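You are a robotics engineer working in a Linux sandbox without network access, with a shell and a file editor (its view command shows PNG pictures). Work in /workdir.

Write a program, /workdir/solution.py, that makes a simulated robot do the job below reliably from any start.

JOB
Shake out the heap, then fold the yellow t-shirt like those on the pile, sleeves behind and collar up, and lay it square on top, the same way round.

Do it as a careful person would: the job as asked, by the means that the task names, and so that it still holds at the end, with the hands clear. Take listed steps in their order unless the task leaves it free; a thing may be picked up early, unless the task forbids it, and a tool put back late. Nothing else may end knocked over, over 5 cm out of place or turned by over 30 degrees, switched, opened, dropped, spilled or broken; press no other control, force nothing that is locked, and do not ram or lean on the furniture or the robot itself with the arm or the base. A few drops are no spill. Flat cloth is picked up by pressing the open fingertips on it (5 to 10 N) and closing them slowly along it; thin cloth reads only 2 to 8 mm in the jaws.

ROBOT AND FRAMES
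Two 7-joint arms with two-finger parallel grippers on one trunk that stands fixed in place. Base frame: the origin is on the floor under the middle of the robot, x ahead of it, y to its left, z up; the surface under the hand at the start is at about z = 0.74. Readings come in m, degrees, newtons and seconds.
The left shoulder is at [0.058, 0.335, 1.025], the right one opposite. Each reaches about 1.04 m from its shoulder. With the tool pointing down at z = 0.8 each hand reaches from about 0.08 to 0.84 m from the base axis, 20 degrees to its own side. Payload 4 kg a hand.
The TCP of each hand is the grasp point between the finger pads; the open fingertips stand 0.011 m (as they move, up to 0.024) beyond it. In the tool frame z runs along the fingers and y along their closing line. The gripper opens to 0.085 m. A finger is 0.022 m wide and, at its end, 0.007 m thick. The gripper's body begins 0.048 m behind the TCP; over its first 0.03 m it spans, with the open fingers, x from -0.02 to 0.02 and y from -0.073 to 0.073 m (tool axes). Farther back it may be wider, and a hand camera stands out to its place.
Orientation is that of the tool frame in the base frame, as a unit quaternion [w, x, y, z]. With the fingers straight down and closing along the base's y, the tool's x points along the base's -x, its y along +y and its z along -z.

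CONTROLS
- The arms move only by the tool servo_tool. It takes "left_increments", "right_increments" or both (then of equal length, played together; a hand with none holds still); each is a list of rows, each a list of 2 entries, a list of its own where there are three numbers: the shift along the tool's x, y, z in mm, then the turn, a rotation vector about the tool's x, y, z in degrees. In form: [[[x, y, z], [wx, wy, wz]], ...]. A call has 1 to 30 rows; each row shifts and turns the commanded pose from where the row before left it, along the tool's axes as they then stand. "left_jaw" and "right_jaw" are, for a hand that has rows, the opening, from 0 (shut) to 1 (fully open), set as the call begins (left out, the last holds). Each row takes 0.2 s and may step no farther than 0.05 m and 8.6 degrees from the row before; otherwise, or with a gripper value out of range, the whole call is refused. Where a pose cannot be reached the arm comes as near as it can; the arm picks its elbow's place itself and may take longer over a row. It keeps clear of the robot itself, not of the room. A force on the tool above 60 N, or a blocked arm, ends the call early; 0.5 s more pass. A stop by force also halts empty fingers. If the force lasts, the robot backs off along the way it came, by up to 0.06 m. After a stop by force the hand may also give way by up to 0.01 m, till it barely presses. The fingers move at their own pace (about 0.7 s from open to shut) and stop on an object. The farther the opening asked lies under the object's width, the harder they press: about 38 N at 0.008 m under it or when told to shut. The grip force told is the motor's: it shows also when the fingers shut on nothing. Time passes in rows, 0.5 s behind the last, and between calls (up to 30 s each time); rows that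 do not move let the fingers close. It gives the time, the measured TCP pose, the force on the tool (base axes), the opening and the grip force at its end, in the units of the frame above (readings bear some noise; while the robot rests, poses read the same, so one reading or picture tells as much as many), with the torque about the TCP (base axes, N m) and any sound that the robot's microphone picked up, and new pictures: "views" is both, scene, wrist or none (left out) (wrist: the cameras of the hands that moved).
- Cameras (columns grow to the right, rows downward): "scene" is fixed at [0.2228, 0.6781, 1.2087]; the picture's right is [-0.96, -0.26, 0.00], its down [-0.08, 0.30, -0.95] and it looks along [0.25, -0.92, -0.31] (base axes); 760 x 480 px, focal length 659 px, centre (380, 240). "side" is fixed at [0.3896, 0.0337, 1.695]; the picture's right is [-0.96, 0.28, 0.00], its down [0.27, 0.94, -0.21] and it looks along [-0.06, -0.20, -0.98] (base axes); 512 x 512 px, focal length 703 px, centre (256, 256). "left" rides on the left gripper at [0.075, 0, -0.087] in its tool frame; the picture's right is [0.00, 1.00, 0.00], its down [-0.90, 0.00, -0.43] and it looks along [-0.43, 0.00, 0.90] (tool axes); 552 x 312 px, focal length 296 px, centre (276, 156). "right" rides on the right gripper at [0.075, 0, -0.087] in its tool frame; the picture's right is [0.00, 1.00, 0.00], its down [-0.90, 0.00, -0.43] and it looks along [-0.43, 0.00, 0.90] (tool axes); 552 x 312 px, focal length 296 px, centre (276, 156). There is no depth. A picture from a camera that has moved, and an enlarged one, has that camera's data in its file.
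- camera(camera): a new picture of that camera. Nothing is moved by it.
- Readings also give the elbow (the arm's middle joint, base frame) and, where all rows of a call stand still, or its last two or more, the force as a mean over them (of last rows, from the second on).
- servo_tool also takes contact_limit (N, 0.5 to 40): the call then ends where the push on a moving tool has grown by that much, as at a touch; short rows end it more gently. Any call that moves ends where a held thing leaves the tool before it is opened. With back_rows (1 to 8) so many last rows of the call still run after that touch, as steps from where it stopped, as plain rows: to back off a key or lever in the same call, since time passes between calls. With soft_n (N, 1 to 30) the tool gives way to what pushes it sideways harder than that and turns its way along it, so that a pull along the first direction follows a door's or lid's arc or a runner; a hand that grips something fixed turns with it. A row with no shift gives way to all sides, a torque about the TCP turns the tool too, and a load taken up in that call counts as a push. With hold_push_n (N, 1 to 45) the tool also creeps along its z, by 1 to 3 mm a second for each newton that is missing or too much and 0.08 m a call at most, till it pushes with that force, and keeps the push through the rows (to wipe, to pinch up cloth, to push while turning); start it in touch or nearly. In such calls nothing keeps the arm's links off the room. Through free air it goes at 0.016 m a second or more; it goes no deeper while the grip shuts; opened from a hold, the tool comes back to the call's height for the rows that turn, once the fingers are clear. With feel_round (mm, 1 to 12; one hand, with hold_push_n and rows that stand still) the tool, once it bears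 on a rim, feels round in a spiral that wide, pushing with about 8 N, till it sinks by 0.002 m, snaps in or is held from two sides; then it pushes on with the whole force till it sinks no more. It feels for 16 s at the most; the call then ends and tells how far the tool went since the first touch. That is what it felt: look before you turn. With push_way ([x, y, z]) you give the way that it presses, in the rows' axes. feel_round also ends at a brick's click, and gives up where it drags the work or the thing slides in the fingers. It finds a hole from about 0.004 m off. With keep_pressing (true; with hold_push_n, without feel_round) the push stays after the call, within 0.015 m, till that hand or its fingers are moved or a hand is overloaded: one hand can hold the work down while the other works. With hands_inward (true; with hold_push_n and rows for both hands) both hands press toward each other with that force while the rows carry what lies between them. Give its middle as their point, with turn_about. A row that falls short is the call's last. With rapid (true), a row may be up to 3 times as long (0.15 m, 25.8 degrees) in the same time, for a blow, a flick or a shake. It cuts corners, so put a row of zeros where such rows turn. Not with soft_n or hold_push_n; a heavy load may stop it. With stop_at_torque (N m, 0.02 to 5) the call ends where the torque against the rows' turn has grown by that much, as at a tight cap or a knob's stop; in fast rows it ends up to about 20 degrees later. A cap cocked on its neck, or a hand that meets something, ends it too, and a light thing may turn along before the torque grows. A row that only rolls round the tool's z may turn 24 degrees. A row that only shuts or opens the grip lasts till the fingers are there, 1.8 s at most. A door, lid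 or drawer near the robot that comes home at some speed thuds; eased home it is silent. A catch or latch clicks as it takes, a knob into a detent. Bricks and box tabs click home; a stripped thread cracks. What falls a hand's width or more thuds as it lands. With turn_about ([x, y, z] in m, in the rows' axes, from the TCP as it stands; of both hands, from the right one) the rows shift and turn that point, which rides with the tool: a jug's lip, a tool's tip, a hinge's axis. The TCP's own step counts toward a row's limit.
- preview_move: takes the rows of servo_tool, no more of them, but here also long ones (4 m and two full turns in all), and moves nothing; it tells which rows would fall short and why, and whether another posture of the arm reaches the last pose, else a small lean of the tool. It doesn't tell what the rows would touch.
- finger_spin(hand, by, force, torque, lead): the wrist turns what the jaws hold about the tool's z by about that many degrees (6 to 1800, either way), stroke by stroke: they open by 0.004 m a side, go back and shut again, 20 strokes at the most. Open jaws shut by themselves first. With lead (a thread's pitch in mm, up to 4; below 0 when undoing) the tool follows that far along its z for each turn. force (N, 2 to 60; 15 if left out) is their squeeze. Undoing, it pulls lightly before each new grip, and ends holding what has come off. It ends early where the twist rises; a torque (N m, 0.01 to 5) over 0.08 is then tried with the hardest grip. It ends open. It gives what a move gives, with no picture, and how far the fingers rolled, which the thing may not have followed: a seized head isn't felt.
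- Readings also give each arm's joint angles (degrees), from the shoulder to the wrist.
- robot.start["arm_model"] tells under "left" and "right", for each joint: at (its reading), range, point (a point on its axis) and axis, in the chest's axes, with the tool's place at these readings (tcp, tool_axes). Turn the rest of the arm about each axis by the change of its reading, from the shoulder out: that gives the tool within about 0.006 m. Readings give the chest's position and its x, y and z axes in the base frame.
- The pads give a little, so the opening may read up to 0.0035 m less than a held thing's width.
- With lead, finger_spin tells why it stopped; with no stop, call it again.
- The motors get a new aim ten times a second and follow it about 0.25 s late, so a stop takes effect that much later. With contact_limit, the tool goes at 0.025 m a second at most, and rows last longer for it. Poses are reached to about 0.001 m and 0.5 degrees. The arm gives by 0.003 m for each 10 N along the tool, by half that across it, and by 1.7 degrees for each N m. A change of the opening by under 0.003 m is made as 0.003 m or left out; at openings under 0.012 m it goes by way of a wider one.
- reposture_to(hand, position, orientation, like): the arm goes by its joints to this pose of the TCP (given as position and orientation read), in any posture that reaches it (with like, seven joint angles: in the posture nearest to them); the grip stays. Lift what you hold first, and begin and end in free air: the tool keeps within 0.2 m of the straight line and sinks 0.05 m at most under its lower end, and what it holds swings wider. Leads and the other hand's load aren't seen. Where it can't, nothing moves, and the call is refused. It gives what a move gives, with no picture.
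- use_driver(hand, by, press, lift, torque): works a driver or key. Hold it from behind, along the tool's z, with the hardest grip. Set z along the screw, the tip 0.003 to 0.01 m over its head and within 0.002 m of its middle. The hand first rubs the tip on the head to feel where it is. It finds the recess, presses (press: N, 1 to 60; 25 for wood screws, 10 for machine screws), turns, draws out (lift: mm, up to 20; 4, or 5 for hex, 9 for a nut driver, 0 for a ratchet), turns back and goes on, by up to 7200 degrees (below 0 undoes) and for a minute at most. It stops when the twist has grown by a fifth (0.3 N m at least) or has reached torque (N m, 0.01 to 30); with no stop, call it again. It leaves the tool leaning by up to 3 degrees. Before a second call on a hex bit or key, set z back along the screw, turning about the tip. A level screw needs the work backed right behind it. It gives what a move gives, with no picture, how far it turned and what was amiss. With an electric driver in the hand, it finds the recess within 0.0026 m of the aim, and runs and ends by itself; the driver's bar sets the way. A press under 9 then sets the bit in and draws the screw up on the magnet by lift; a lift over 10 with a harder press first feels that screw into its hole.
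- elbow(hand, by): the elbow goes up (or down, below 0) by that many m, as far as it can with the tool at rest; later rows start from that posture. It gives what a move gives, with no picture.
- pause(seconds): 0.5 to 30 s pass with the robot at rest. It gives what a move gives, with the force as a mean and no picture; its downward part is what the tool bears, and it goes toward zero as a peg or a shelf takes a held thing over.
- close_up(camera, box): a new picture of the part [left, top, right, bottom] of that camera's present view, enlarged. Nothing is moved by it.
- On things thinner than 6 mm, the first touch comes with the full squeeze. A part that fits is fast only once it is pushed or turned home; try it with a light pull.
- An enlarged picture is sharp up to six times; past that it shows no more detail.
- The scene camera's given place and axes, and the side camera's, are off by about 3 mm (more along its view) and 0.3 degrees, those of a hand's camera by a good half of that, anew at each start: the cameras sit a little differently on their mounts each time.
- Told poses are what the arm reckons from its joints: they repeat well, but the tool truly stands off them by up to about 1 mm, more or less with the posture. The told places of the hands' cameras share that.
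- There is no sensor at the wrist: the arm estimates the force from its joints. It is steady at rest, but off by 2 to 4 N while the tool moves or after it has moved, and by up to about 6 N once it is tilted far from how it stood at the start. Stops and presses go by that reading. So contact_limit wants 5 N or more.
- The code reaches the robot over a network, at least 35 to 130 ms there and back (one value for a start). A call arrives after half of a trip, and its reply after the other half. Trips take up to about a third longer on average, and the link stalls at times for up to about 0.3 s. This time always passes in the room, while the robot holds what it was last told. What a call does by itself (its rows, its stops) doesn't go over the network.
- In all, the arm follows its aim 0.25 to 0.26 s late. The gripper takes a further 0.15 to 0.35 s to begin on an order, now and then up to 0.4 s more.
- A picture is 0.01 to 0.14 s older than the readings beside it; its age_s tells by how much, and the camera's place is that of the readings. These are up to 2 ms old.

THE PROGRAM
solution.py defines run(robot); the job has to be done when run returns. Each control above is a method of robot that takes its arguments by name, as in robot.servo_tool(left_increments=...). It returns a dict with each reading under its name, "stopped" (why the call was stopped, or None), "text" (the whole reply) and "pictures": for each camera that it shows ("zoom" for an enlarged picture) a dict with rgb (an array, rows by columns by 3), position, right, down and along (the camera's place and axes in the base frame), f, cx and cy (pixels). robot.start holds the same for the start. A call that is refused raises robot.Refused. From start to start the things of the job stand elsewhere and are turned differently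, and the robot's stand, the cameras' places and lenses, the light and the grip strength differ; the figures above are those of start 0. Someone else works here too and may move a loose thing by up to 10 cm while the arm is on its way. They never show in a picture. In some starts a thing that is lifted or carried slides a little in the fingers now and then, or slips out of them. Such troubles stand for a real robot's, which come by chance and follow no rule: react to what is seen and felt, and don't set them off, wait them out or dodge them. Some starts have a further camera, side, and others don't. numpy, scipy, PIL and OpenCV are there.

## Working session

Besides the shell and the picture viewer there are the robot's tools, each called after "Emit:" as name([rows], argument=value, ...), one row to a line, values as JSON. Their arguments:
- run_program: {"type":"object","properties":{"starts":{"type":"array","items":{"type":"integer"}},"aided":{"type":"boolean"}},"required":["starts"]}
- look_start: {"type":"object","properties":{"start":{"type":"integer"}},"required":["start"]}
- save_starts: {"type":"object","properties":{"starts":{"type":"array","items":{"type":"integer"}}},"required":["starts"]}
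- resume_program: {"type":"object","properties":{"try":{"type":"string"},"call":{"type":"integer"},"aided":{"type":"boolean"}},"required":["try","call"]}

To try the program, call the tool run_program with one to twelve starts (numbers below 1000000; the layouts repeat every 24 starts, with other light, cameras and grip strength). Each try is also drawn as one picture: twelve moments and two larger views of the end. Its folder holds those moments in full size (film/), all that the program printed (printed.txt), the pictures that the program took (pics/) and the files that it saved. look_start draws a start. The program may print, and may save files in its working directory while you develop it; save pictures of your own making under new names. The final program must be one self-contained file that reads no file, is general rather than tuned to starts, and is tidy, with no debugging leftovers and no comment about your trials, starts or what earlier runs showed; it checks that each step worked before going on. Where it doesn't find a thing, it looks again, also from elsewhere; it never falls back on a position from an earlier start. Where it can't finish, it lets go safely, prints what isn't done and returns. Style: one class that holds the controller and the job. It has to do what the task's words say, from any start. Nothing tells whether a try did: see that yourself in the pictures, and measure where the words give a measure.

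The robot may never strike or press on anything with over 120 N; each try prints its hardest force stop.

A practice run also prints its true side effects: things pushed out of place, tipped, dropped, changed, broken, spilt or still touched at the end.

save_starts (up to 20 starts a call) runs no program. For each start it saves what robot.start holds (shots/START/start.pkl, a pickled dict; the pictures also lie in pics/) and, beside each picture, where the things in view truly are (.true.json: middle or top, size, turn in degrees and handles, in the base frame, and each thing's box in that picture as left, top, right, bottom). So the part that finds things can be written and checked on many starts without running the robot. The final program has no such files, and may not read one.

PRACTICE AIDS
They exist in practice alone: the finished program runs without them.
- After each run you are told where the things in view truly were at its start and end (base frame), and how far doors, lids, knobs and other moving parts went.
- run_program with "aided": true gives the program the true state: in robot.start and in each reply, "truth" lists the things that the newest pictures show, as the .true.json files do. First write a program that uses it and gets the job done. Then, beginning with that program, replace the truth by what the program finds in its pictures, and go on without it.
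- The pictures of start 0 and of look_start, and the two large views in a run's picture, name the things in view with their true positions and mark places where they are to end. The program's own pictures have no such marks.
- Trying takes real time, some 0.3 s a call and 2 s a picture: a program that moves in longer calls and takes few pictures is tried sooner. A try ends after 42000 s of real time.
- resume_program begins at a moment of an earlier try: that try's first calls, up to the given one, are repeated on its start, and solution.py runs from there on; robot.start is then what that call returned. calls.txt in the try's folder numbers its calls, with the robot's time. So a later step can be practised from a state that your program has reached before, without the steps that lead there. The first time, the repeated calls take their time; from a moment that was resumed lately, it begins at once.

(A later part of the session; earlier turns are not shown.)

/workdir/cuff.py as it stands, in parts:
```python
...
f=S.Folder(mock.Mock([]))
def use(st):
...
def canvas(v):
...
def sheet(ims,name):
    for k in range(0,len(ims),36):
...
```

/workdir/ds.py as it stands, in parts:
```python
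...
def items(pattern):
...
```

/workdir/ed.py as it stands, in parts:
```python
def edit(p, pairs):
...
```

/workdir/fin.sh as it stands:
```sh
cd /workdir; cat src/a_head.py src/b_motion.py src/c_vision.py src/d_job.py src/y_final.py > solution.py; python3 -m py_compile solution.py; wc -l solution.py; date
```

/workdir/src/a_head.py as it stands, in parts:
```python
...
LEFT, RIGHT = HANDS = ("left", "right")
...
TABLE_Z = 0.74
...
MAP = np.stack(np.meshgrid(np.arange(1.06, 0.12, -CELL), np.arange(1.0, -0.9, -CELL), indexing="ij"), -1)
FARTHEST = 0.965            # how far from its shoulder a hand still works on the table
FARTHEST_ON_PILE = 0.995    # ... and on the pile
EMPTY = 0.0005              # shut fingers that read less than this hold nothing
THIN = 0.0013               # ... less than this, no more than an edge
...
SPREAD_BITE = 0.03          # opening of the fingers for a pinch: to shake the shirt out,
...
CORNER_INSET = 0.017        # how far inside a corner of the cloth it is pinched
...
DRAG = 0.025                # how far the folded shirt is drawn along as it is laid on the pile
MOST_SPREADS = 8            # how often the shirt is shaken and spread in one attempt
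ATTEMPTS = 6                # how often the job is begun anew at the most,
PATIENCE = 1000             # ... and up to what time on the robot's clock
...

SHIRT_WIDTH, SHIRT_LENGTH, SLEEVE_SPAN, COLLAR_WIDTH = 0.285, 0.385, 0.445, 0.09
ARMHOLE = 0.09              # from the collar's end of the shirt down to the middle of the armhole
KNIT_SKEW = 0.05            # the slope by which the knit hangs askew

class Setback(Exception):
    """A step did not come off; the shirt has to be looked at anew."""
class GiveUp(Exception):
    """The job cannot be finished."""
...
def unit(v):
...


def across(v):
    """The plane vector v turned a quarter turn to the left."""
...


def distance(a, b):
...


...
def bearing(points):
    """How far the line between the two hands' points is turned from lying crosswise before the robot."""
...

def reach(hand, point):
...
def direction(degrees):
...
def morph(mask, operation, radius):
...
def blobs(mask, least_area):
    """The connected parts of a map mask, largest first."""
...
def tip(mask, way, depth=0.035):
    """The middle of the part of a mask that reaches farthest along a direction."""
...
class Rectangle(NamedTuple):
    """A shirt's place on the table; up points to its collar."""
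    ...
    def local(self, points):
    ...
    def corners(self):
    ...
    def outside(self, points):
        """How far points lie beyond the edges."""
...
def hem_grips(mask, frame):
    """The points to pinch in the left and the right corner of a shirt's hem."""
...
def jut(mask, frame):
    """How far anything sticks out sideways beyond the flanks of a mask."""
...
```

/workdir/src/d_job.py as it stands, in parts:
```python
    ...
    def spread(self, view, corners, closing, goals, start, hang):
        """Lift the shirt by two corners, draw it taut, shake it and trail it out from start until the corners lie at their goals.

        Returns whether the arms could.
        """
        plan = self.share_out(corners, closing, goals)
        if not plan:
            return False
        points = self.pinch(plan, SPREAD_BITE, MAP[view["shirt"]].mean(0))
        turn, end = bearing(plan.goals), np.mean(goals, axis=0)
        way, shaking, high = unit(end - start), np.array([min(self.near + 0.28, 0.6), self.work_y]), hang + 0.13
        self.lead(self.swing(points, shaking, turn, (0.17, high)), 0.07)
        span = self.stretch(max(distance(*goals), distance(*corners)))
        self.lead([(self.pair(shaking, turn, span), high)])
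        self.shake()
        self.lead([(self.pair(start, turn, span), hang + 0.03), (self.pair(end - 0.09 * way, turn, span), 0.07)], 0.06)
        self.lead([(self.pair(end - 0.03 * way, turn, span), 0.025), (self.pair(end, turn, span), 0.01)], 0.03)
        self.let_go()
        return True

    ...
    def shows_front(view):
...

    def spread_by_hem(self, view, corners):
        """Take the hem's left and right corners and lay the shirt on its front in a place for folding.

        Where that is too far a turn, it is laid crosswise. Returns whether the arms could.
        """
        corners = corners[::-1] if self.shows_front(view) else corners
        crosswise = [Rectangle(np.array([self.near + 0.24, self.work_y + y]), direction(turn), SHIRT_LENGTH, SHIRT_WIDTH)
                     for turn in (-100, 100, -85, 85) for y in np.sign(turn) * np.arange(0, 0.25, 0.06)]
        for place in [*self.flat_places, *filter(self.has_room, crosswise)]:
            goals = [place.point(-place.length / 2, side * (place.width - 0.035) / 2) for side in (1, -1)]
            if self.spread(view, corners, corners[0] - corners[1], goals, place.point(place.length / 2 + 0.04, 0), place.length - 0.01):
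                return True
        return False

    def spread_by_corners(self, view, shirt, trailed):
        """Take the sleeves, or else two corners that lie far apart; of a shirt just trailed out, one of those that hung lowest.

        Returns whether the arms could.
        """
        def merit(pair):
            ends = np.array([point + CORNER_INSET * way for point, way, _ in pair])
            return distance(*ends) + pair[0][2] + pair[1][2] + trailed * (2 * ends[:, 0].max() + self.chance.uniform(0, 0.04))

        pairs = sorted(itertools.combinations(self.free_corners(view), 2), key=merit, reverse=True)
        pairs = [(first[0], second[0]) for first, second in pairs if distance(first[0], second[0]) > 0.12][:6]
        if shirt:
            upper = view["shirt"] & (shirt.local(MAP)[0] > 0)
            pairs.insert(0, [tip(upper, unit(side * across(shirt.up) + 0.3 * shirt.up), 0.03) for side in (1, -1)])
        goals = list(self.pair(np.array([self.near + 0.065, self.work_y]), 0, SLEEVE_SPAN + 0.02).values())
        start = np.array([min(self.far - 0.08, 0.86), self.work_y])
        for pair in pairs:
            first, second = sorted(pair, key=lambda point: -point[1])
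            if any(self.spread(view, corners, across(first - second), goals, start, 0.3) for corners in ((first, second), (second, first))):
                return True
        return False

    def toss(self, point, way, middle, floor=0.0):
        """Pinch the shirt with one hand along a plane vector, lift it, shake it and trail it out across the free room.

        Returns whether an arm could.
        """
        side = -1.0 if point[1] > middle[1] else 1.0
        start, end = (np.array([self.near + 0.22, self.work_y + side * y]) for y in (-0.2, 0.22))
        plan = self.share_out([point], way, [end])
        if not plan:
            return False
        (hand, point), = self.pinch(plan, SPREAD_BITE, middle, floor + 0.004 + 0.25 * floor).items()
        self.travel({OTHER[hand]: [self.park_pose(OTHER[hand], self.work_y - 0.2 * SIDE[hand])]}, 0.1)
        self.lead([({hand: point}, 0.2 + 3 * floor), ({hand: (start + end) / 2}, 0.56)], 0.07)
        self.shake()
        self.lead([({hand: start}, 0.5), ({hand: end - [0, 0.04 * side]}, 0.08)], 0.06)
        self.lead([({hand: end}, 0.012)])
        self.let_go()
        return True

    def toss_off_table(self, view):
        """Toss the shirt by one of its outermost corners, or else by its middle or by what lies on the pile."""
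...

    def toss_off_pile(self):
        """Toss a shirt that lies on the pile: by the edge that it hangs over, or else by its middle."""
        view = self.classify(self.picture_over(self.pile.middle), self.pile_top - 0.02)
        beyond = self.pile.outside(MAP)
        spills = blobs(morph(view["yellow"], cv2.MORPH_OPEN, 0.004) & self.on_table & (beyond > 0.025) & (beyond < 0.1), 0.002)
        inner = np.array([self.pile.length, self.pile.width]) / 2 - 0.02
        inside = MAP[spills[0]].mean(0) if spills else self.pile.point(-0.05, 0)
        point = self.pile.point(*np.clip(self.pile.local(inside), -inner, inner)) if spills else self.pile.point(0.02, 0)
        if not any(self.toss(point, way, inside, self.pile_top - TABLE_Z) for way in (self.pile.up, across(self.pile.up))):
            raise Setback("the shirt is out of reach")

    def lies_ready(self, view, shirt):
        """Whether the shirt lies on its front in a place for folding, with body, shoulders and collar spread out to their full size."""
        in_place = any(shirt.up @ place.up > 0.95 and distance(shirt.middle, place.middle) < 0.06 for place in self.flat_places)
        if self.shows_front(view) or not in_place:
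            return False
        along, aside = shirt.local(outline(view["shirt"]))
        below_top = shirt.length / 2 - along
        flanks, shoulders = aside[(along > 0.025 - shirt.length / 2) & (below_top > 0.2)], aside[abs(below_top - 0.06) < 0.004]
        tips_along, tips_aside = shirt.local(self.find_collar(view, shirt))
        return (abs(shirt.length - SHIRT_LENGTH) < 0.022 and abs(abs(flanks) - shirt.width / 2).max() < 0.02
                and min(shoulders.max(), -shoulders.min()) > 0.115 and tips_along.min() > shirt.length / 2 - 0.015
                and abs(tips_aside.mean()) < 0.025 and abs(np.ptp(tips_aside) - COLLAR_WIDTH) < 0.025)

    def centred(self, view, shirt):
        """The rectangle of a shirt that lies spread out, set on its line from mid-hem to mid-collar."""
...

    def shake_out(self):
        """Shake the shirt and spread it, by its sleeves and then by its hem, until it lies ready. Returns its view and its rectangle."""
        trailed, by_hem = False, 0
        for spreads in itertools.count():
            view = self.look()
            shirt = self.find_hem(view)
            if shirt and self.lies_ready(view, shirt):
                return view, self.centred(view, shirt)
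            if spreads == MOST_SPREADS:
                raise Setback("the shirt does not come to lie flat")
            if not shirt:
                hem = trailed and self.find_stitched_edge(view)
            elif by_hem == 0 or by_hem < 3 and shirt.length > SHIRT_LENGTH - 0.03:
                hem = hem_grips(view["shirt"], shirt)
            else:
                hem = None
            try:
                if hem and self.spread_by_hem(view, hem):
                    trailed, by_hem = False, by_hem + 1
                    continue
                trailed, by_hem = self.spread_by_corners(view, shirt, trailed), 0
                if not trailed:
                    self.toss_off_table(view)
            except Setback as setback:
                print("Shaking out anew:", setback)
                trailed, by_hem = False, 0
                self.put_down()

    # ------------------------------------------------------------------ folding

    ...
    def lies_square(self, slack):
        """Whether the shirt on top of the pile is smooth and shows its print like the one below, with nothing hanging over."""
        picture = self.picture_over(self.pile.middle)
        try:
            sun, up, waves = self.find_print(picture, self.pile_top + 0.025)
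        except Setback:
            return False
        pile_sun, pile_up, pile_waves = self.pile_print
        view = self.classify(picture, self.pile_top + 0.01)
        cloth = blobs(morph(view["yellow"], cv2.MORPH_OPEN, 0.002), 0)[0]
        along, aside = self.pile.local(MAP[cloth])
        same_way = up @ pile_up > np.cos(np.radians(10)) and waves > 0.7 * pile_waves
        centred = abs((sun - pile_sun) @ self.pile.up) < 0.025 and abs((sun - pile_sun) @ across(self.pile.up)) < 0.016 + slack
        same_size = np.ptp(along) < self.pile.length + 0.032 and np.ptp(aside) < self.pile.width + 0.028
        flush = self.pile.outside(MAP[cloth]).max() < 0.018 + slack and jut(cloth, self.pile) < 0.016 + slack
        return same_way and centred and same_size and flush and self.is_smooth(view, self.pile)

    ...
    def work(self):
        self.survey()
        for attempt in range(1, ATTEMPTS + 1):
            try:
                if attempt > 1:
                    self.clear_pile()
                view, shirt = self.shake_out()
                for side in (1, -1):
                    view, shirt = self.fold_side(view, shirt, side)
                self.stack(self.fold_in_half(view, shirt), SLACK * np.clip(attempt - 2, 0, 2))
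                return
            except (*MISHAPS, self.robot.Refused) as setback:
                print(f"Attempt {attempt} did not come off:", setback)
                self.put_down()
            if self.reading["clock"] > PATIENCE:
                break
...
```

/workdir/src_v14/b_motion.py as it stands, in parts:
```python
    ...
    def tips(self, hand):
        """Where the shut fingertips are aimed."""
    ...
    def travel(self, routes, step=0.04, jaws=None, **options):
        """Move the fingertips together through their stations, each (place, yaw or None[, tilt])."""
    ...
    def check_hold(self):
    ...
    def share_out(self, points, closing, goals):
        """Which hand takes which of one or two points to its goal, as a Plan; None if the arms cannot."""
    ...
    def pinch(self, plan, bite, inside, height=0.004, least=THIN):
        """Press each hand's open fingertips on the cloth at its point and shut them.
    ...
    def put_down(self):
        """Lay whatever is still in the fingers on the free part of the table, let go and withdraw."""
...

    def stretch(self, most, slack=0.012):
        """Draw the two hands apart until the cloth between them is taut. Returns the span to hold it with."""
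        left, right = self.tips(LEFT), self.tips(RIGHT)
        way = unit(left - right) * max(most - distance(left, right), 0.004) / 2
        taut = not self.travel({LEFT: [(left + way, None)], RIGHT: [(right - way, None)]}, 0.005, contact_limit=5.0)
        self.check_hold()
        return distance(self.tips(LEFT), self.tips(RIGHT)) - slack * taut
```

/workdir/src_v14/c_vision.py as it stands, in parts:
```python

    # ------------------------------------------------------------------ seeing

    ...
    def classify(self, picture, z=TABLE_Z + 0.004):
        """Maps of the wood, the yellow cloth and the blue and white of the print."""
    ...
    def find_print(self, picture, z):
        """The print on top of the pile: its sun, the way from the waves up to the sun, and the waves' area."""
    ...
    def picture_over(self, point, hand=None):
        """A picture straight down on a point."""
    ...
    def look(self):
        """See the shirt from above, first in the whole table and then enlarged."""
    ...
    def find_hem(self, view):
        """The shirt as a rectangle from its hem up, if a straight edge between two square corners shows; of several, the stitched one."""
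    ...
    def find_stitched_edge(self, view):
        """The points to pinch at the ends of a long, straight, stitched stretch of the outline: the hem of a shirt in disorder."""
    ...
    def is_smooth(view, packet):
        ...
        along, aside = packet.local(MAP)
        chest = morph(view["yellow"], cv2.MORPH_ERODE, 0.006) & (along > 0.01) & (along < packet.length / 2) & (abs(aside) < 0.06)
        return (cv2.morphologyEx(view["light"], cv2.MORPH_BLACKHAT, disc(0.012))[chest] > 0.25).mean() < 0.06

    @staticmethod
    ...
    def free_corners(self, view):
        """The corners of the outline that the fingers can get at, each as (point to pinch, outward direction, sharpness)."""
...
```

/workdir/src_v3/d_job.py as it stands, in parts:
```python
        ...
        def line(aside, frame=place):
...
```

View /workdir/cuff0.png

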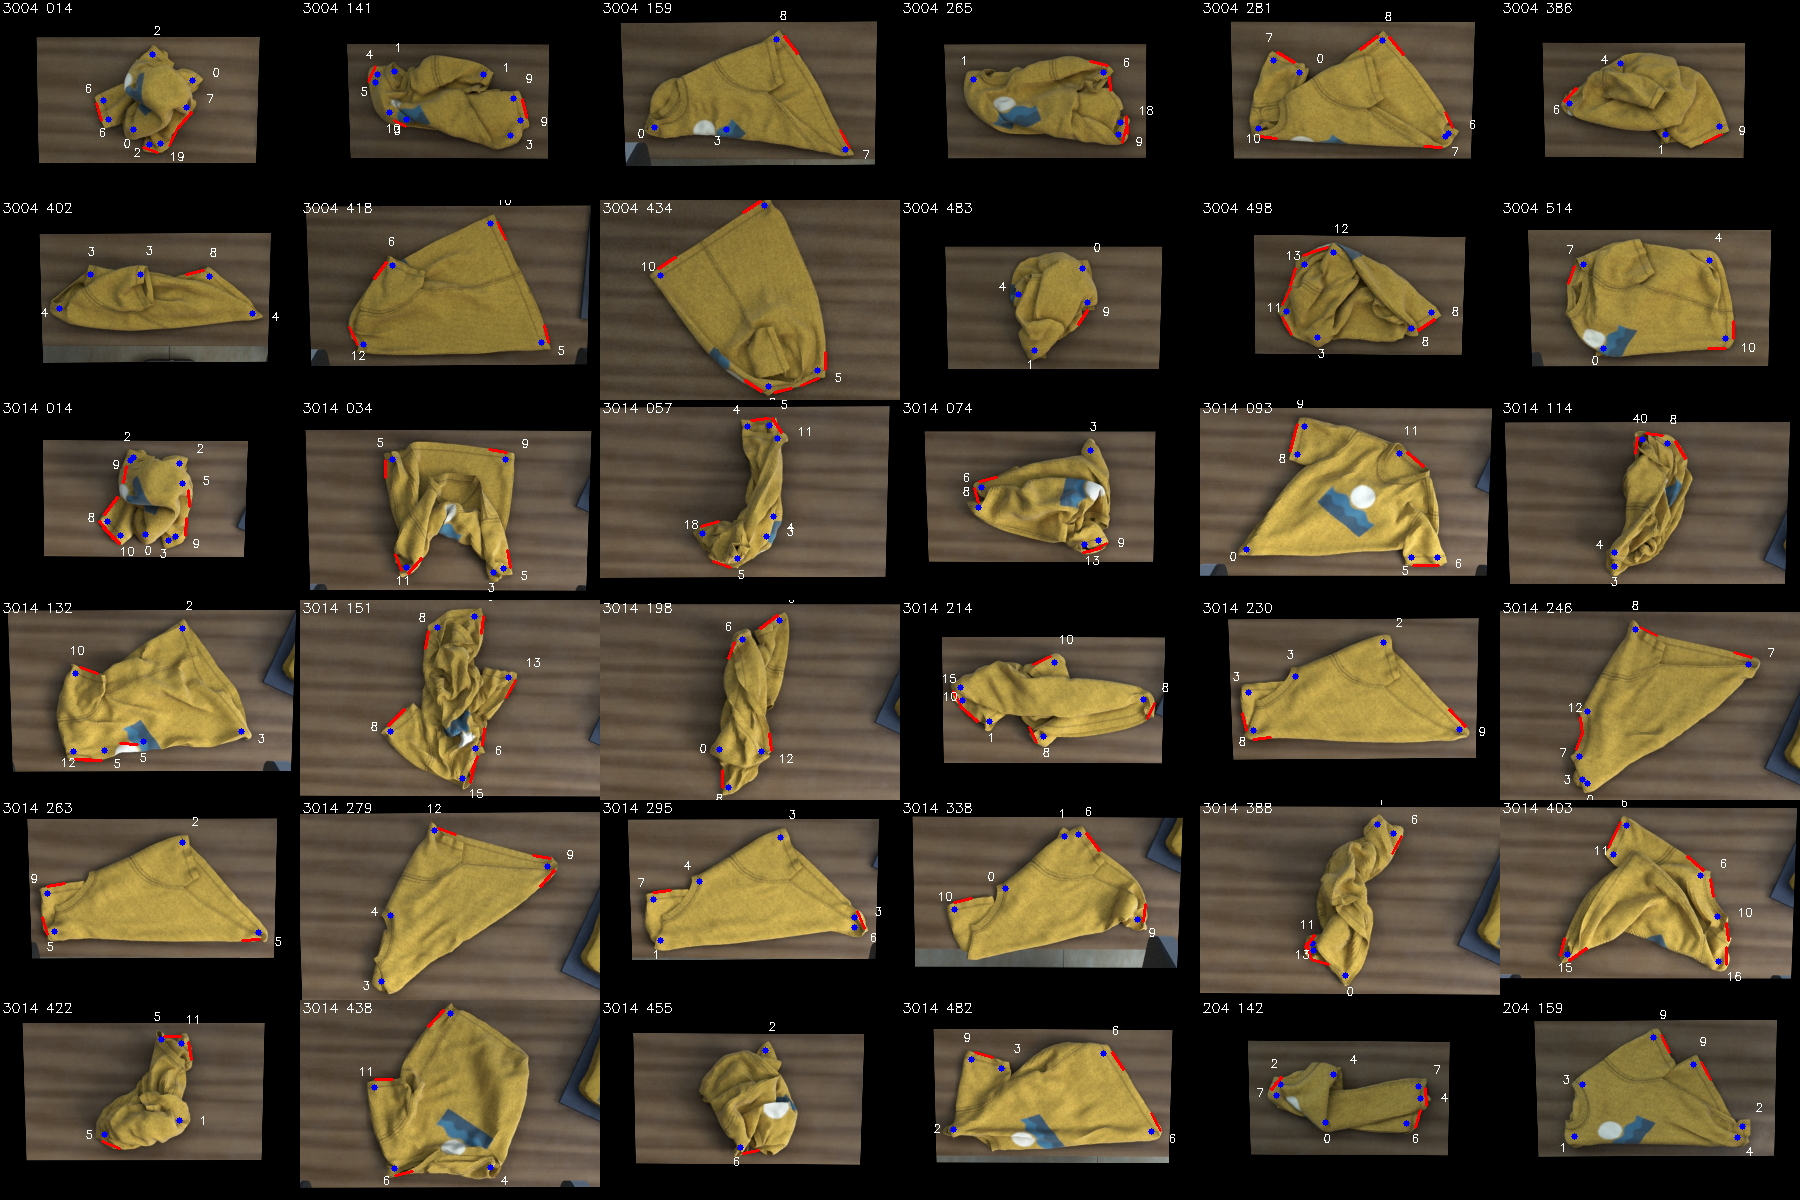

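```bash
cd /workdir && cp -r src src_v15_before && cat > e30.py <<'E'
from ed import edit
edit('src/a_head.py',[
('''FARTHEST_ON_PILE = 0.995    # ... and on the pile
''','''FARTHEST_ON_PILE = 0.995    # ... and on the pile or above it
'''),
(('MOST_SPREADS = 8','\nSHIRT_WIDTH, SHIRT_LENGTH'),'''PATIENCE = 1000             # up to what time on the robot's clock the shirt is shaken out anew
SLACK = 0.003               # how much more overhang passes in a second attempt, and again in a third
'''),
])
edit('src/b_motion.py',[
(('    def stretch(self, most','    # ------------------------------------------------------------------ seeing'),'''    def stretch(self, most, slack=0.012):
        """Draw the two hands apart until the cloth between them is taut. Returns the span to hold it with.

        A stop far short of the widest span counts only when it comes a second time in the same place.
        """
        def widen(span, **options):
            left, right = self.tips(LEFT), self.tips(RIGHT)
            way = unit(left - right) * (span - distance(left, right)) / 2
            return self.travel({LEFT: [(left + way, None)], RIGHT: [(right - way, None)]}, 0.005, **options)

        span = 0.0
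        while True:
            taut = not widen(max(most, distance(self.tips(LEFT), self.tips(RIGHT)) + 0.004), contact_limit=5.0)
            self.check_hold()
            before, span = span, distance(self.tips(LEFT), self.tips(RIGHT)) - slack * taut
            if not taut or span > most - 0.08 or span < before + 0.02:
                return span
            widen(span - slack)

''')] if '# ------------------------------------------------------------------ seeing' in open('src/b_motion.py').read() else [])
E
cat ed.py; tail -12 src/b_motion.py; head -5 src/c_vision.py; sed -n 90,140p src/z_dev.py; cat src/y_final.py
```

```text
def edit(p, pairs):
    s=open(p).read()
    for a,b in pairs:
        if isinstance(a,tuple):
            i=s.index(a[0]); j=s.index(a[1],i) if a[1] else len(s); s=s[:i]+b+s[j:]
        else:
            assert s.count(a)==1,(p,a,s.count(a)); s=s.replace(a,b)
    open(p,'w').write(s)
        strokes = {hand: [(self.aim[hand][0] - [0, 0, depth], self.aim[hand][1]), self.aim[hand]] * times
                   for hand in sorted(self.holding)}
        self.send(strokes, rapid=True)
        self.check_hold()

    def stretch(self, most, slack=0.012):
        """Draw the two hands apart until the cloth between them is taut. Returns the span to hold it with."""
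        left, right = self.tips(LEFT), self.tips(RIGHT)
        way = unit(left - right) * max(most - distance(left, right), 0.004) / 2
        taut = not self.travel({LEFT: [(left + way, None)], RIGHT: [(right - way, None)]}, 0.005, contact_limit=5.0)
        self.check_hold()
        return distance(self.tips(LEFT), self.tips(RIGHT)) - slack * taut

    # ------------------------------------------------------------------ seeing

    @staticmethod
    def from_above(picture, z):
        self.show("look", points.values(), again=True)
        r = super().pinch(plan, *a, **k)
        self.note("held", [self.reading[h + "_width"] for h in r], "RETRY" * any(distance(r[h], points[h]) > 1e-4 for h in r), [round(distance(r[h], points[h]) / .011) for h in r].__repr__().replace("[", "(").replace("]", ")"))
        return r
    def show(self, name, points=(), again=False):
        self.k += not again; view = self.view
        img = cv2.resize(view["image"][..., ::-1], None, fx=2, fy=2, interpolation=cv2.INTER_CUBIC)
        px = lambda p: tuple((cell_of(p[:2])[::-1] * 2 + 0.5).round().astype(int).tolist())
        cs, _ = cv2.findContours(view["shirt"].astype(np.uint8), cv2.RETR_LIST, cv2.CHAIN_APPROX_NONE)
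        cv2.drawContours(img, [c * 2 for c in cs], -1, (255, 0, 255), 1)
        for p in points: cv2.circle(img, px(p), 6, (0, 0, 255), 2)
        t = self.truths.get("yellow t-shirt")
        if t:
            for p, s in zip(t["own_corners"] + [t["neck"]], "HhSsN"): cv2.putText(img, s, px(np.array(p) + [-0.006, 0.006, 0]), 0, 0.6, (255, 255, 0), 2)
            if not again: self.log("TRUTH", self.k, {k: v for k, v in t.items() if k not in ("name", "corners")})
        c = (cell_of(MAP[view["shirt"]].min(0) / 2 + MAP[view["shirt"]].max(0) / 2)[::-1] * 2).tolist()
        if not again: np.savez_compressed(f"s{self.k:02d}.npz", shirt=view["shirt"], blue=view["blue"], light=(view.get("light", view["shirt"]) * morph(view["shirt"], cv2.MORPH_DILATE, 0.01)).astype(np.float16))
        cv2.imwrite(f"s{self.k:02d}.png", cv2.getRectSubPix(img, (540, 540), tuple(c)))
    def lies_square(self, slack):
        ok = super().lies_square(slack); self.V['carried'] = 1
        picture = self.reading["pictures"][LEFT if self.pile.middle[1] > 0.1 else RIGHT]
        try:
            sun, up, waves = self.find_print(picture, self.pile_top + 0.025)
            cloth = blobs(morph(self.classify(picture, self.pile_top + 0.01)["yellow"], cv2.MORPH_OPEN, 0.002), 0)[0]
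            self.note("square", ok, "sun", np.array(self.pile.local(sun)) - self.pile.local(self.pile_print[0]), "turn", heading(up) - heading(self.pile_print[1]), "waves", waves / self.pile_print[2], "over", self.pile.outside(MAP[cloth]).max())
        except Setback: self.note("square: no print")
        self.is_smooth(self.classify(picture, self.pile_top + 0.01), self.pile)
        np.savez_compressed(f"endpic{self.k+1}.npz", pile=np.r_[self.pile.middle, self.pile.up, self.pile.length, self.pile.width, self.pile_top], prnt=np.r_[self.pile_print[0], self.pile_print[1], self.pile_print[2]], **{k: v for k, v in picture.items() if k in ("rgb", "position", "right", "down", "along", "f", "cx", "cy")})
        self.log("TRUTH end", self.truths.get("yellow t-shirt"))
        pic = self.enlarge(LEFT if self.pile.middle[1] > 0.1 else RIGHT, picture, self.pile._replace(length=0.26, width=0.26).corners(), self.pile_top)
        a, b = np.meshgrid(np.arange(.15, -.15, -.3 / 540), np.arange(.15, -.15, -.3 / 540), indexing="ij")
        o = np.dstack([self.pile.point(a[..., None], b[..., None]), np.full(a.shape, self.pile_top + 0.015)]) - pic["position"]; d = o @ pic["along"]
        im = cv2.remap(pic["rgb"][..., ::-1].copy(), (pic["cx"] + pic["f"] * (o @ pic["right"]) / d - .5).astype("f"), (pic["cy"] + pic["f"] * (o @ pic["down"]) / d - .5).astype("f"), cv2.INTER_CUBIC)
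        np.savez_compressed(f's{self.k+1:02d}_end.npz', im=im); cv2.rectangle(im, (108, 90), (432, 450), (0, 255, 0), 1)
        self.k += 1; cv2.imwrite(f"s{self.k:02d}_end.png", im)
        if not ok and self.V.get("short"): self.V["stop"] = 1
        return ok

def dev_run(robot, V):
    d = Dev(robot); d.V = dict(V); d.note("variant", V)
    globals().update({k: v for k, v in V.items() if k.isupper()})
    try:
        d.work()
    except Exception:
        import traceback
        d.log(traceback.format_exc()); builtins.print(traceback.format_exc()[-80:])


def run(robot):
    folder = Folder(robot)
    try:
        folder.work()
    except (GiveUp, *MISHAPS, robot.Refused) as reason:
        with contextlib.suppress(*MISHAPS, robot.Refused):
            folder.put_down()
        print("Not done:", reason)
```

```bash
cd /workdir && cat > e30.py <<'E'
from ed import edit
edit('src/a_head.py',[
('''FARTHEST_ON_PILE = 0.995    # ... and on the pile
''','''FARTHEST_RAISED = 0.995     # ... and on the pile or in the air
'''),
(('MOST_SPREADS = 8','\nSHIRT_WIDTH, SHIRT_LENGTH'),'''ATTEMPTS = 6                # how often the job is begun at the most,
LAST_ATTEMPT = 650          # ... up to what time on the robot's clock,
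LAST_SPREAD = 900           # ... and up to what time the shirt is shaken and spread
SLACK = 0.002               # how much more overhang passes in a second attempt, and again in a third
'''),
('''KNIT_SKEW = 0.05 ''','''SUN_TO_COLLAR = 0.09        # from the sun of the print up to where the shoulders meet the collar
KNIT_SKEW = 0.05 '''),
])
edit('src/b_motion.py',[
('FARTHEST_ON_PILE','FARTHEST_RAISED'),
(('    def stretch(self, most',None),'''    def stretch(self, most, slack=0.012):
        """Draw the two hands apart until the cloth between them is taut. Returns the span to hold it with.

        A stop far short of the widest span counts only when it comes a second time in the same place.
        """
        def widen(span, **options):
            left, right = self.tips(LEFT), self.tips(RIGHT)
            way = unit(left - right) * (span - distance(left, right)) / 2
            return self.travel({LEFT: [(left + way, None)], RIGHT: [(right - way, None)]}, 0.005, **options)

        span = 0.0
        while True:
            taut = not widen(max(most, distance(self.tips(LEFT), self.tips(RIGHT)) + 0.004), contact_limit=5.0)
            self.check_hold()
            before, span = span, distance(self.tips(LEFT), self.tips(RIGHT)) - slack * taut
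            if not taut or span > most - 0.08 or span < before + 0.02:
                return span
            widen(span - slack)

''')])
edit('src/c_vision.py',[
('''chest = morph(view["yellow"], cv2.MORPH_ERODE, 0.006) & (along > 0.01) & (along < packet.length / 2) & (abs(aside) < 0.06)''',
 '''chest = morph(view["yellow"], cv2.MORPH_ERODE, 0.006) & (along > 0) & (along < packet.length / 2 - 0.035) & (abs(aside) < 0.06)'''),
('.mean() < 0.06\n','.mean() < 0.05\n')])
edit('src/d_job.py',[
('''        plan = self.share_out(corners, closing, goals)
        if not plan:
            return False
        points = self.pinch(plan, SPREAD_BITE, MAP[view["shirt"]].mean(0))
        turn, end = bearing(plan.goals), np.mean(goals, axis=0)
''','''        plan, end = self.share_out(corners, closing, goals), np.mean(goals, axis=0)
        starts = plan and [point for point in np.linspace(start, 0.7 * start + 0.3 * end, 7)
                           if all(reach(hand, goal + point - end) < FARTHEST_RAISED for hand, goal in plan.goals.items())]
        if not starts:
            return False
        points = self.pinch(plan, SPREAD_BITE, MAP[view["shirt"]].mean(0))
        turn, start = bearing(plan.goals), starts[0]
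'''.replace('0.7 * start + 0.3 * end','start + 0.3 * (end - start)')),
(('    def spread_by_hem(','    def toss(self'),'''    def spread_by_hem(self, view, corners):
        """Take the hem's left and right corners and lay the shirt on its front in a place for folding.

        Where that is too far a turn, it is laid crosswise, if need be on its back. Returns whether the arms could.
        """
        back_up = corners[::-1] if self.shows_front(view) else corners
        crosswise = [Rectangle(np.array([self.near + 0.24, self.work_y + y]), direction(turn), SHIRT_LENGTH, SHIRT_WIDTH)
                     for turn in (-100, 100, -85, 85) for y in np.sign(turn) * np.arange(0, 0.25, 0.06)]
        crosswise = list(filter(self.has_room, crosswise))
        for pair, places in ((back_up, self.flat_places + crosswise), (back_up[::-1], crosswise)):
            for place in places:
                goals = [place.point(-place.length / 2, side * (place.width - 0.035) / 2) for side in (1, -1)]
                if self.spread(view, pair, pair[0] - pair[1], goals, place.point(place.length / 2 + 0.04, 0), place.length - 0.01):
                    return True
        return False

    def spread_wide(self, view, left, right):
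        """Take two points wide apart, to the left and the right, and trail the shirt toward the robot. Returns whether the arms could."""
        goals = list(self.pair(np.array([self.near + 0.065, self.work_y]), 0, SLEEVE_SPAN + 0.02).values())
        return self.spread(view, (left, right), across(left - right), goals, np.array([min(self.far - 0.08, 0.86), self.work_y]), 0.3)

    def spread_by_sleeves(self, view, shirt):
        """Take the sleeves, which untwists the body, and lay the shirt on its front. Returns whether the arms could."""
        upper = view["shirt"] & (shirt.local(MAP)[0] > 0)
        sides = (1, -1) if self.shows_front(view) else (-1, 1)
        return self.spread_wide(view, *(tip(upper, unit(side * across(shirt.up) + 0.3 * shirt.up), 0.03) for side in sides))

    def spread_by_corners(self, view, trailed):
        """Take two corners that lie far apart; of a shirt just trailed out, those that hung low. Returns whether the arms could."""
        def merit(pair):
            ends = np.array([point + CORNER_INSET * way for point, way, _ in pair])
            lowness = 2 * ends[:, 0].max() + 0.7 * ends[:, 0].min() + self.chance.uniform(0, 0.06)
            return distance(*ends) + pair[0][2] + pair[1][2] + trailed * lowness

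        pairs = sorted(itertools.combinations(self.free_corners(view), 2), key=merit, reverse=True)
        pairs = [sorted((first[0], second[0]), key=lambda point: -point[1]) for first, second in pairs]
        pairs = [pair for pair in pairs if distance(*pair) > 0.15][:6]
        return any(self.spread_wide(view, *pair) or self.spread_wide(view, *pair[::-1]) for pair in pairs)

'''),
(('    def toss_off_pile(','    def lies_ready('),'''    def toss_off_pile(self):
        """Toss a shirt that lies on the pile: by the edge that it hangs over, by its collar if its print shows, or else by its middle."""
        picture = self.picture_over(self.pile.middle)
        cloth, beyond = morph(self.classify(picture, self.pile_top - 0.02)["yellow"], cv2.MORPH_OPEN, 0.004), self.pile.outside(MAP)
        spills = blobs(cloth & self.on_table & (beyond > 0.025) & (beyond < 0.1), 0.002)
        point, inside = self.pile.point(0.02, 0), self.pile.point(-0.05, 0)
        if spills:
            point = inside = MAP[spills[0]].mean(0)
        else:
            with contextlib.suppress(Setback):
                inside, up, _ = self.find_print(picture, self.pile_top + 0.025)
                point = inside + SUN_TO_COLLAR * up + COLLAR_WIDTH / 2 * across(up)
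        inner = np.array([self.pile.length / 2 - 0.008, self.pile.width / 2 - 0.02])
        point = self.pile.point(*np.clip(self.pile.local(point), -inner, inner))
        if not any(self.toss(point, way, inside, self.pile_top - TABLE_Z) for way in (across(self.pile.up), self.pile.up)):
            raise Setback("the shirt is out of reach")

'''),
(('    def shake_out(','    # ------------------------------------------------------------------ folding'),'''    def spread_anew(self, view, shirt, done):
        """Shake and spread the shirt in a way that follows on those done so far without going round in circles. Returns that way."""
        trailed = done[-1] in ("sleeves", "corners")
        edge = not shirt and trailed and done[-2] != "edge" and self.find_stitched_edge(view)
        ways = {
            "hem": lambda: self.spread_by_hem(view, hem_grips(view["shirt"], shirt)),
            "sleeves": lambda: self.spread_by_sleeves(view, shirt),
            "edge": lambda: self.spread_by_hem(view, edge),
            "corners": lambda: self.spread_by_corners(view, trailed),
        }
        if not shirt:
            order = ["edge", "corners"] if edge else ["corners"]
        elif done[-4:-2] == done[-2:]:
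            order = []
        else:
            order = ["sleeves", "hem"] if done[-1] in ("hem", "edge") else ["hem", "sleeves"]
        for way in order:
            if ways[way]():
                return way
        self.toss_off_table(view)
        return "toss"

    def shake_out(self):
        """Shake the shirt and spread it, by its sleeves and then by its hem, until it lies ready. Returns its view and its rectangle."""
        done = ["nothing"]
        while True:
            view = self.look()
            shirt = self.find_hem(view)
            if shirt and done[-1] != "edge" and self.lies_ready(view, shirt):
                return view, self.centred(view, shirt)
            if self.reading["clock"] > LAST_SPREAD:
                raise GiveUp("the shirt does not come to lie flat, so it is not folded")
            try:
                done.append(self.spread_anew(view, shirt, done))
            except Setback as setback:
                print("Shaking out anew:", setback)
                done.append("nothing")
                self.put_down()

'''),
('''centred = abs((sun - pile_sun) @ self.pile.up) < 0.025 and abs((sun - pile_sun) @ across(self.pile.up)) < 0.016 + slack''',
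 '''centred = abs((sun - pile_sun) @ self.pile.up) < 0.03 and abs((sun - pile_sun) @ across(self.pile.up)) < 0.023'''),
('''self.pile.length + 0.032 and np.ptp(aside) < self.pile.width + 0.028''','''self.pile.length + 0.036 and np.ptp(aside) < self.pile.width + 0.03'''),
('''.max() < 0.018 + slack and jut(cloth, self.pile) < 0.016 + slack''','''.max() < 0.021 + slack and jut(cloth, self.pile) < 0.017 + slack'''),
('np.clip(attempt - 2, 0, 2)','min(attempt - 1, 2)'),
('> PATIENCE:','> LAST_ATTEMPT:'),
])
E
python e30.py && sh fin.sh && cat > pick.py <<'E'
from cuff import *
after='3004 159,3004 281,3004 402,3004 418,3004 498,3004 514,3014 034,3014 093,3014 132,3014 230,3014 263,3014 295,3014 338,3014 403,3014 438,3014 482,204 159,204 176,204 193,204 209,204 226,204 243,204 261,206 177,206 194,206 210,206 227,206 243,212 142,212 161,212 177,216 076,219 180,219 197,222 076,222 096'.split(',')
ims=[]
for n,st,v in D:
    if n not in after: continue
    use(st); im,px=canvas(v)
    e=f.find_stitched_edge(v)
    if e: cv2.line(im,px(e[0]),px(e[1]),(0,0,255),2)
    def sw(view,a,b): cv2.line(im,px(a),px(b),(255,0,0),1); return True
    f.spread_wide=sw
    for k in range(6): f.spread_by_corners(v,True)
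    cv2.putText(im,n+(' HEM' if f.find_hem(v) else ''),(2,12),0,.45,(255,255,255),1); ims.append(im)
sheet(ims,'pick')
E
python pick.py
```

```text
1300 solution.py
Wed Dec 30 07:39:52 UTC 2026
```

View /workdir/pick0.png

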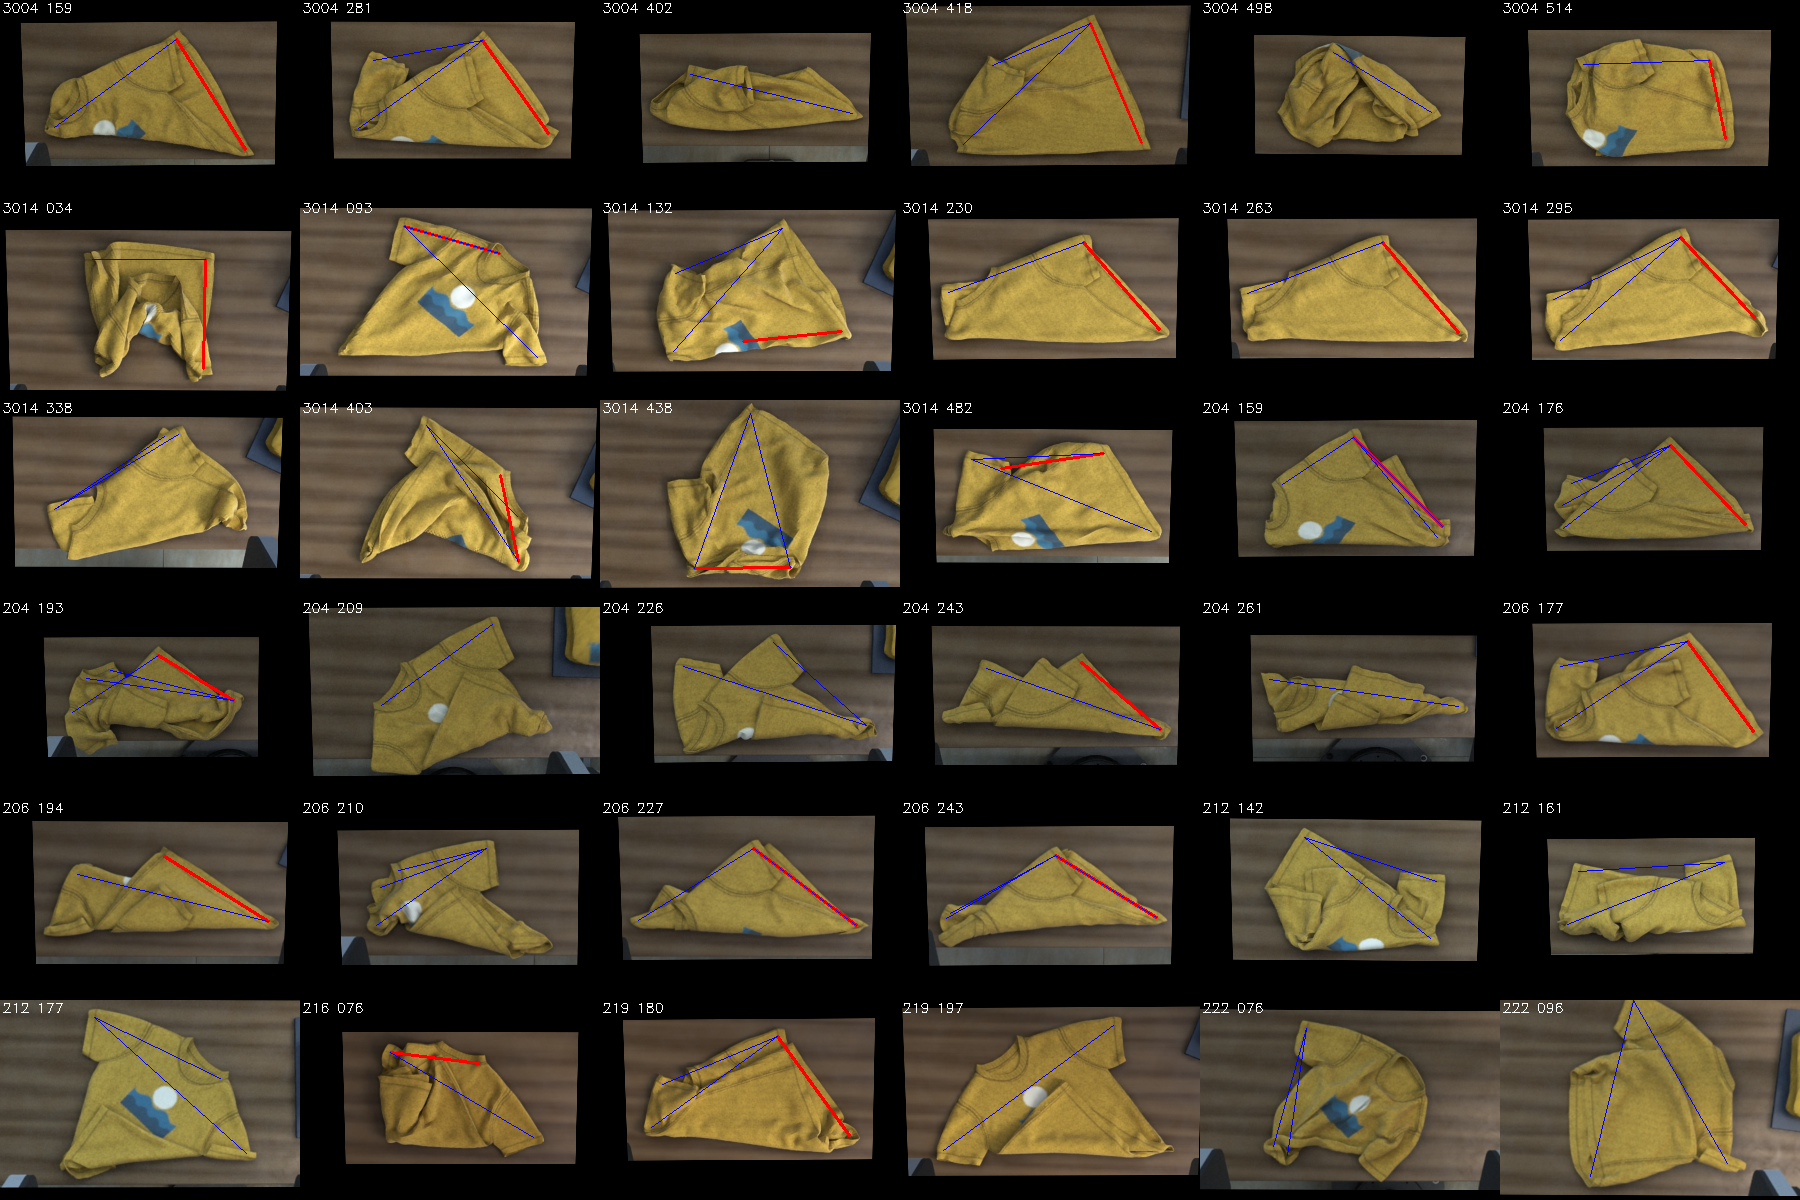

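```bash
cd /workdir; ls; wc -l src/*.py solution.py; cat fin.sh mk.sh mk_run.sh mk_run2.sh
```

```text
__pycache__
allz.py
ba.py
base.py
cp.py
cr.py
cs.py
cs2.py
cs3.py
cuff.py
cuff0.png
cuff1.png
dis_make.py
ds.py
e16.py
e17.py
e18.py
e18b.py
e30.py
ed.py
ends.py
ends_023.png
eo.py
exp1.py
exp2.py
exp3.py
exp4.py
fin.sh
final_v1.py
fl.py
fw.py
g1.py
gen.py
gp.py
hc.py
hd.py
hf.py
hm.py
hs.py
kin.py
m.py
mk.sh
mk_mock.py
mk_mock2.py
mk_run.sh
mk_run2.sh
mm.py
mock.py
mont.py
mv.py
off.py
ortho.py
pf.py
pf2.py
pick.py
pick0.png
pics
pk.py
po.py
pr.py
r14.py
rej.py
runs
s3004a.png
s3004b.png
s3012.png
s3014b.png
sf.py
sheet.py
shots
sk.py
sl.py
sl2.py
sl3.py
sm.png
sm.py
sm2.py
solution.py
src
src_v1
src_v10
src_v11
src_v12
src_v13
src_v14
src_v15_before
src_v2
src_v3
src_v4
src_v5
src_v6
src_v7
src_v8
src_v9
st.py
start0
stp.py
strip.py
sw.py
sy.py
t1.py
t10.py
t11.py
t12.py
t13.py
t14.py
t15.py
t16.py
t17.py
t18.py
t19.py
t2.py
t20.py
t21.py
t22.py
t23.py
t3.py
t4.py
t5.py
t6.py
t7.py
t8.py
t9.py
tl.py
v
z022.png
   269 src/a_head.py
   335 src/b_motion.py
   280 src/c_vision.py
   406 src/d_job.py
    13 src/x_exp.py
    10 src/y_final.py
     6 src/y_gen.py
     3 src/y_run.py
   135 src/z_dev.py
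  1300 solution.py
  2757 total
cd /workdir; cat src/a_head.py src/b_motion.py src/c_vision.py src/d_job.py src/y_final.py > solution.py; python3 -m py_compile solution.py; wc -l solution.py; date
cd /workdir; cat src/a_head.py src/b_motion.py src/c_vision.py src/d_job.py src/z_dev.py ${1:-src/y_run.py} > solution.py; python3 -m py_compile solution.py; date
timeout 570 python3 mk_mock.py "$@" 2>&1 | cut -c1-220 | awk '/^IK/{n++; if(n<2)print; next}{print $0, (n?"(IK x" n ")":""); n=0}'
timeout 570 python3 mk_mock2.py "$@" 2>&1 | cut -c1-220 | awk '/^IK/{n++; if(n<2)print; next}{print $0, (n?"(IK x" n ")":""); n=0}'
```

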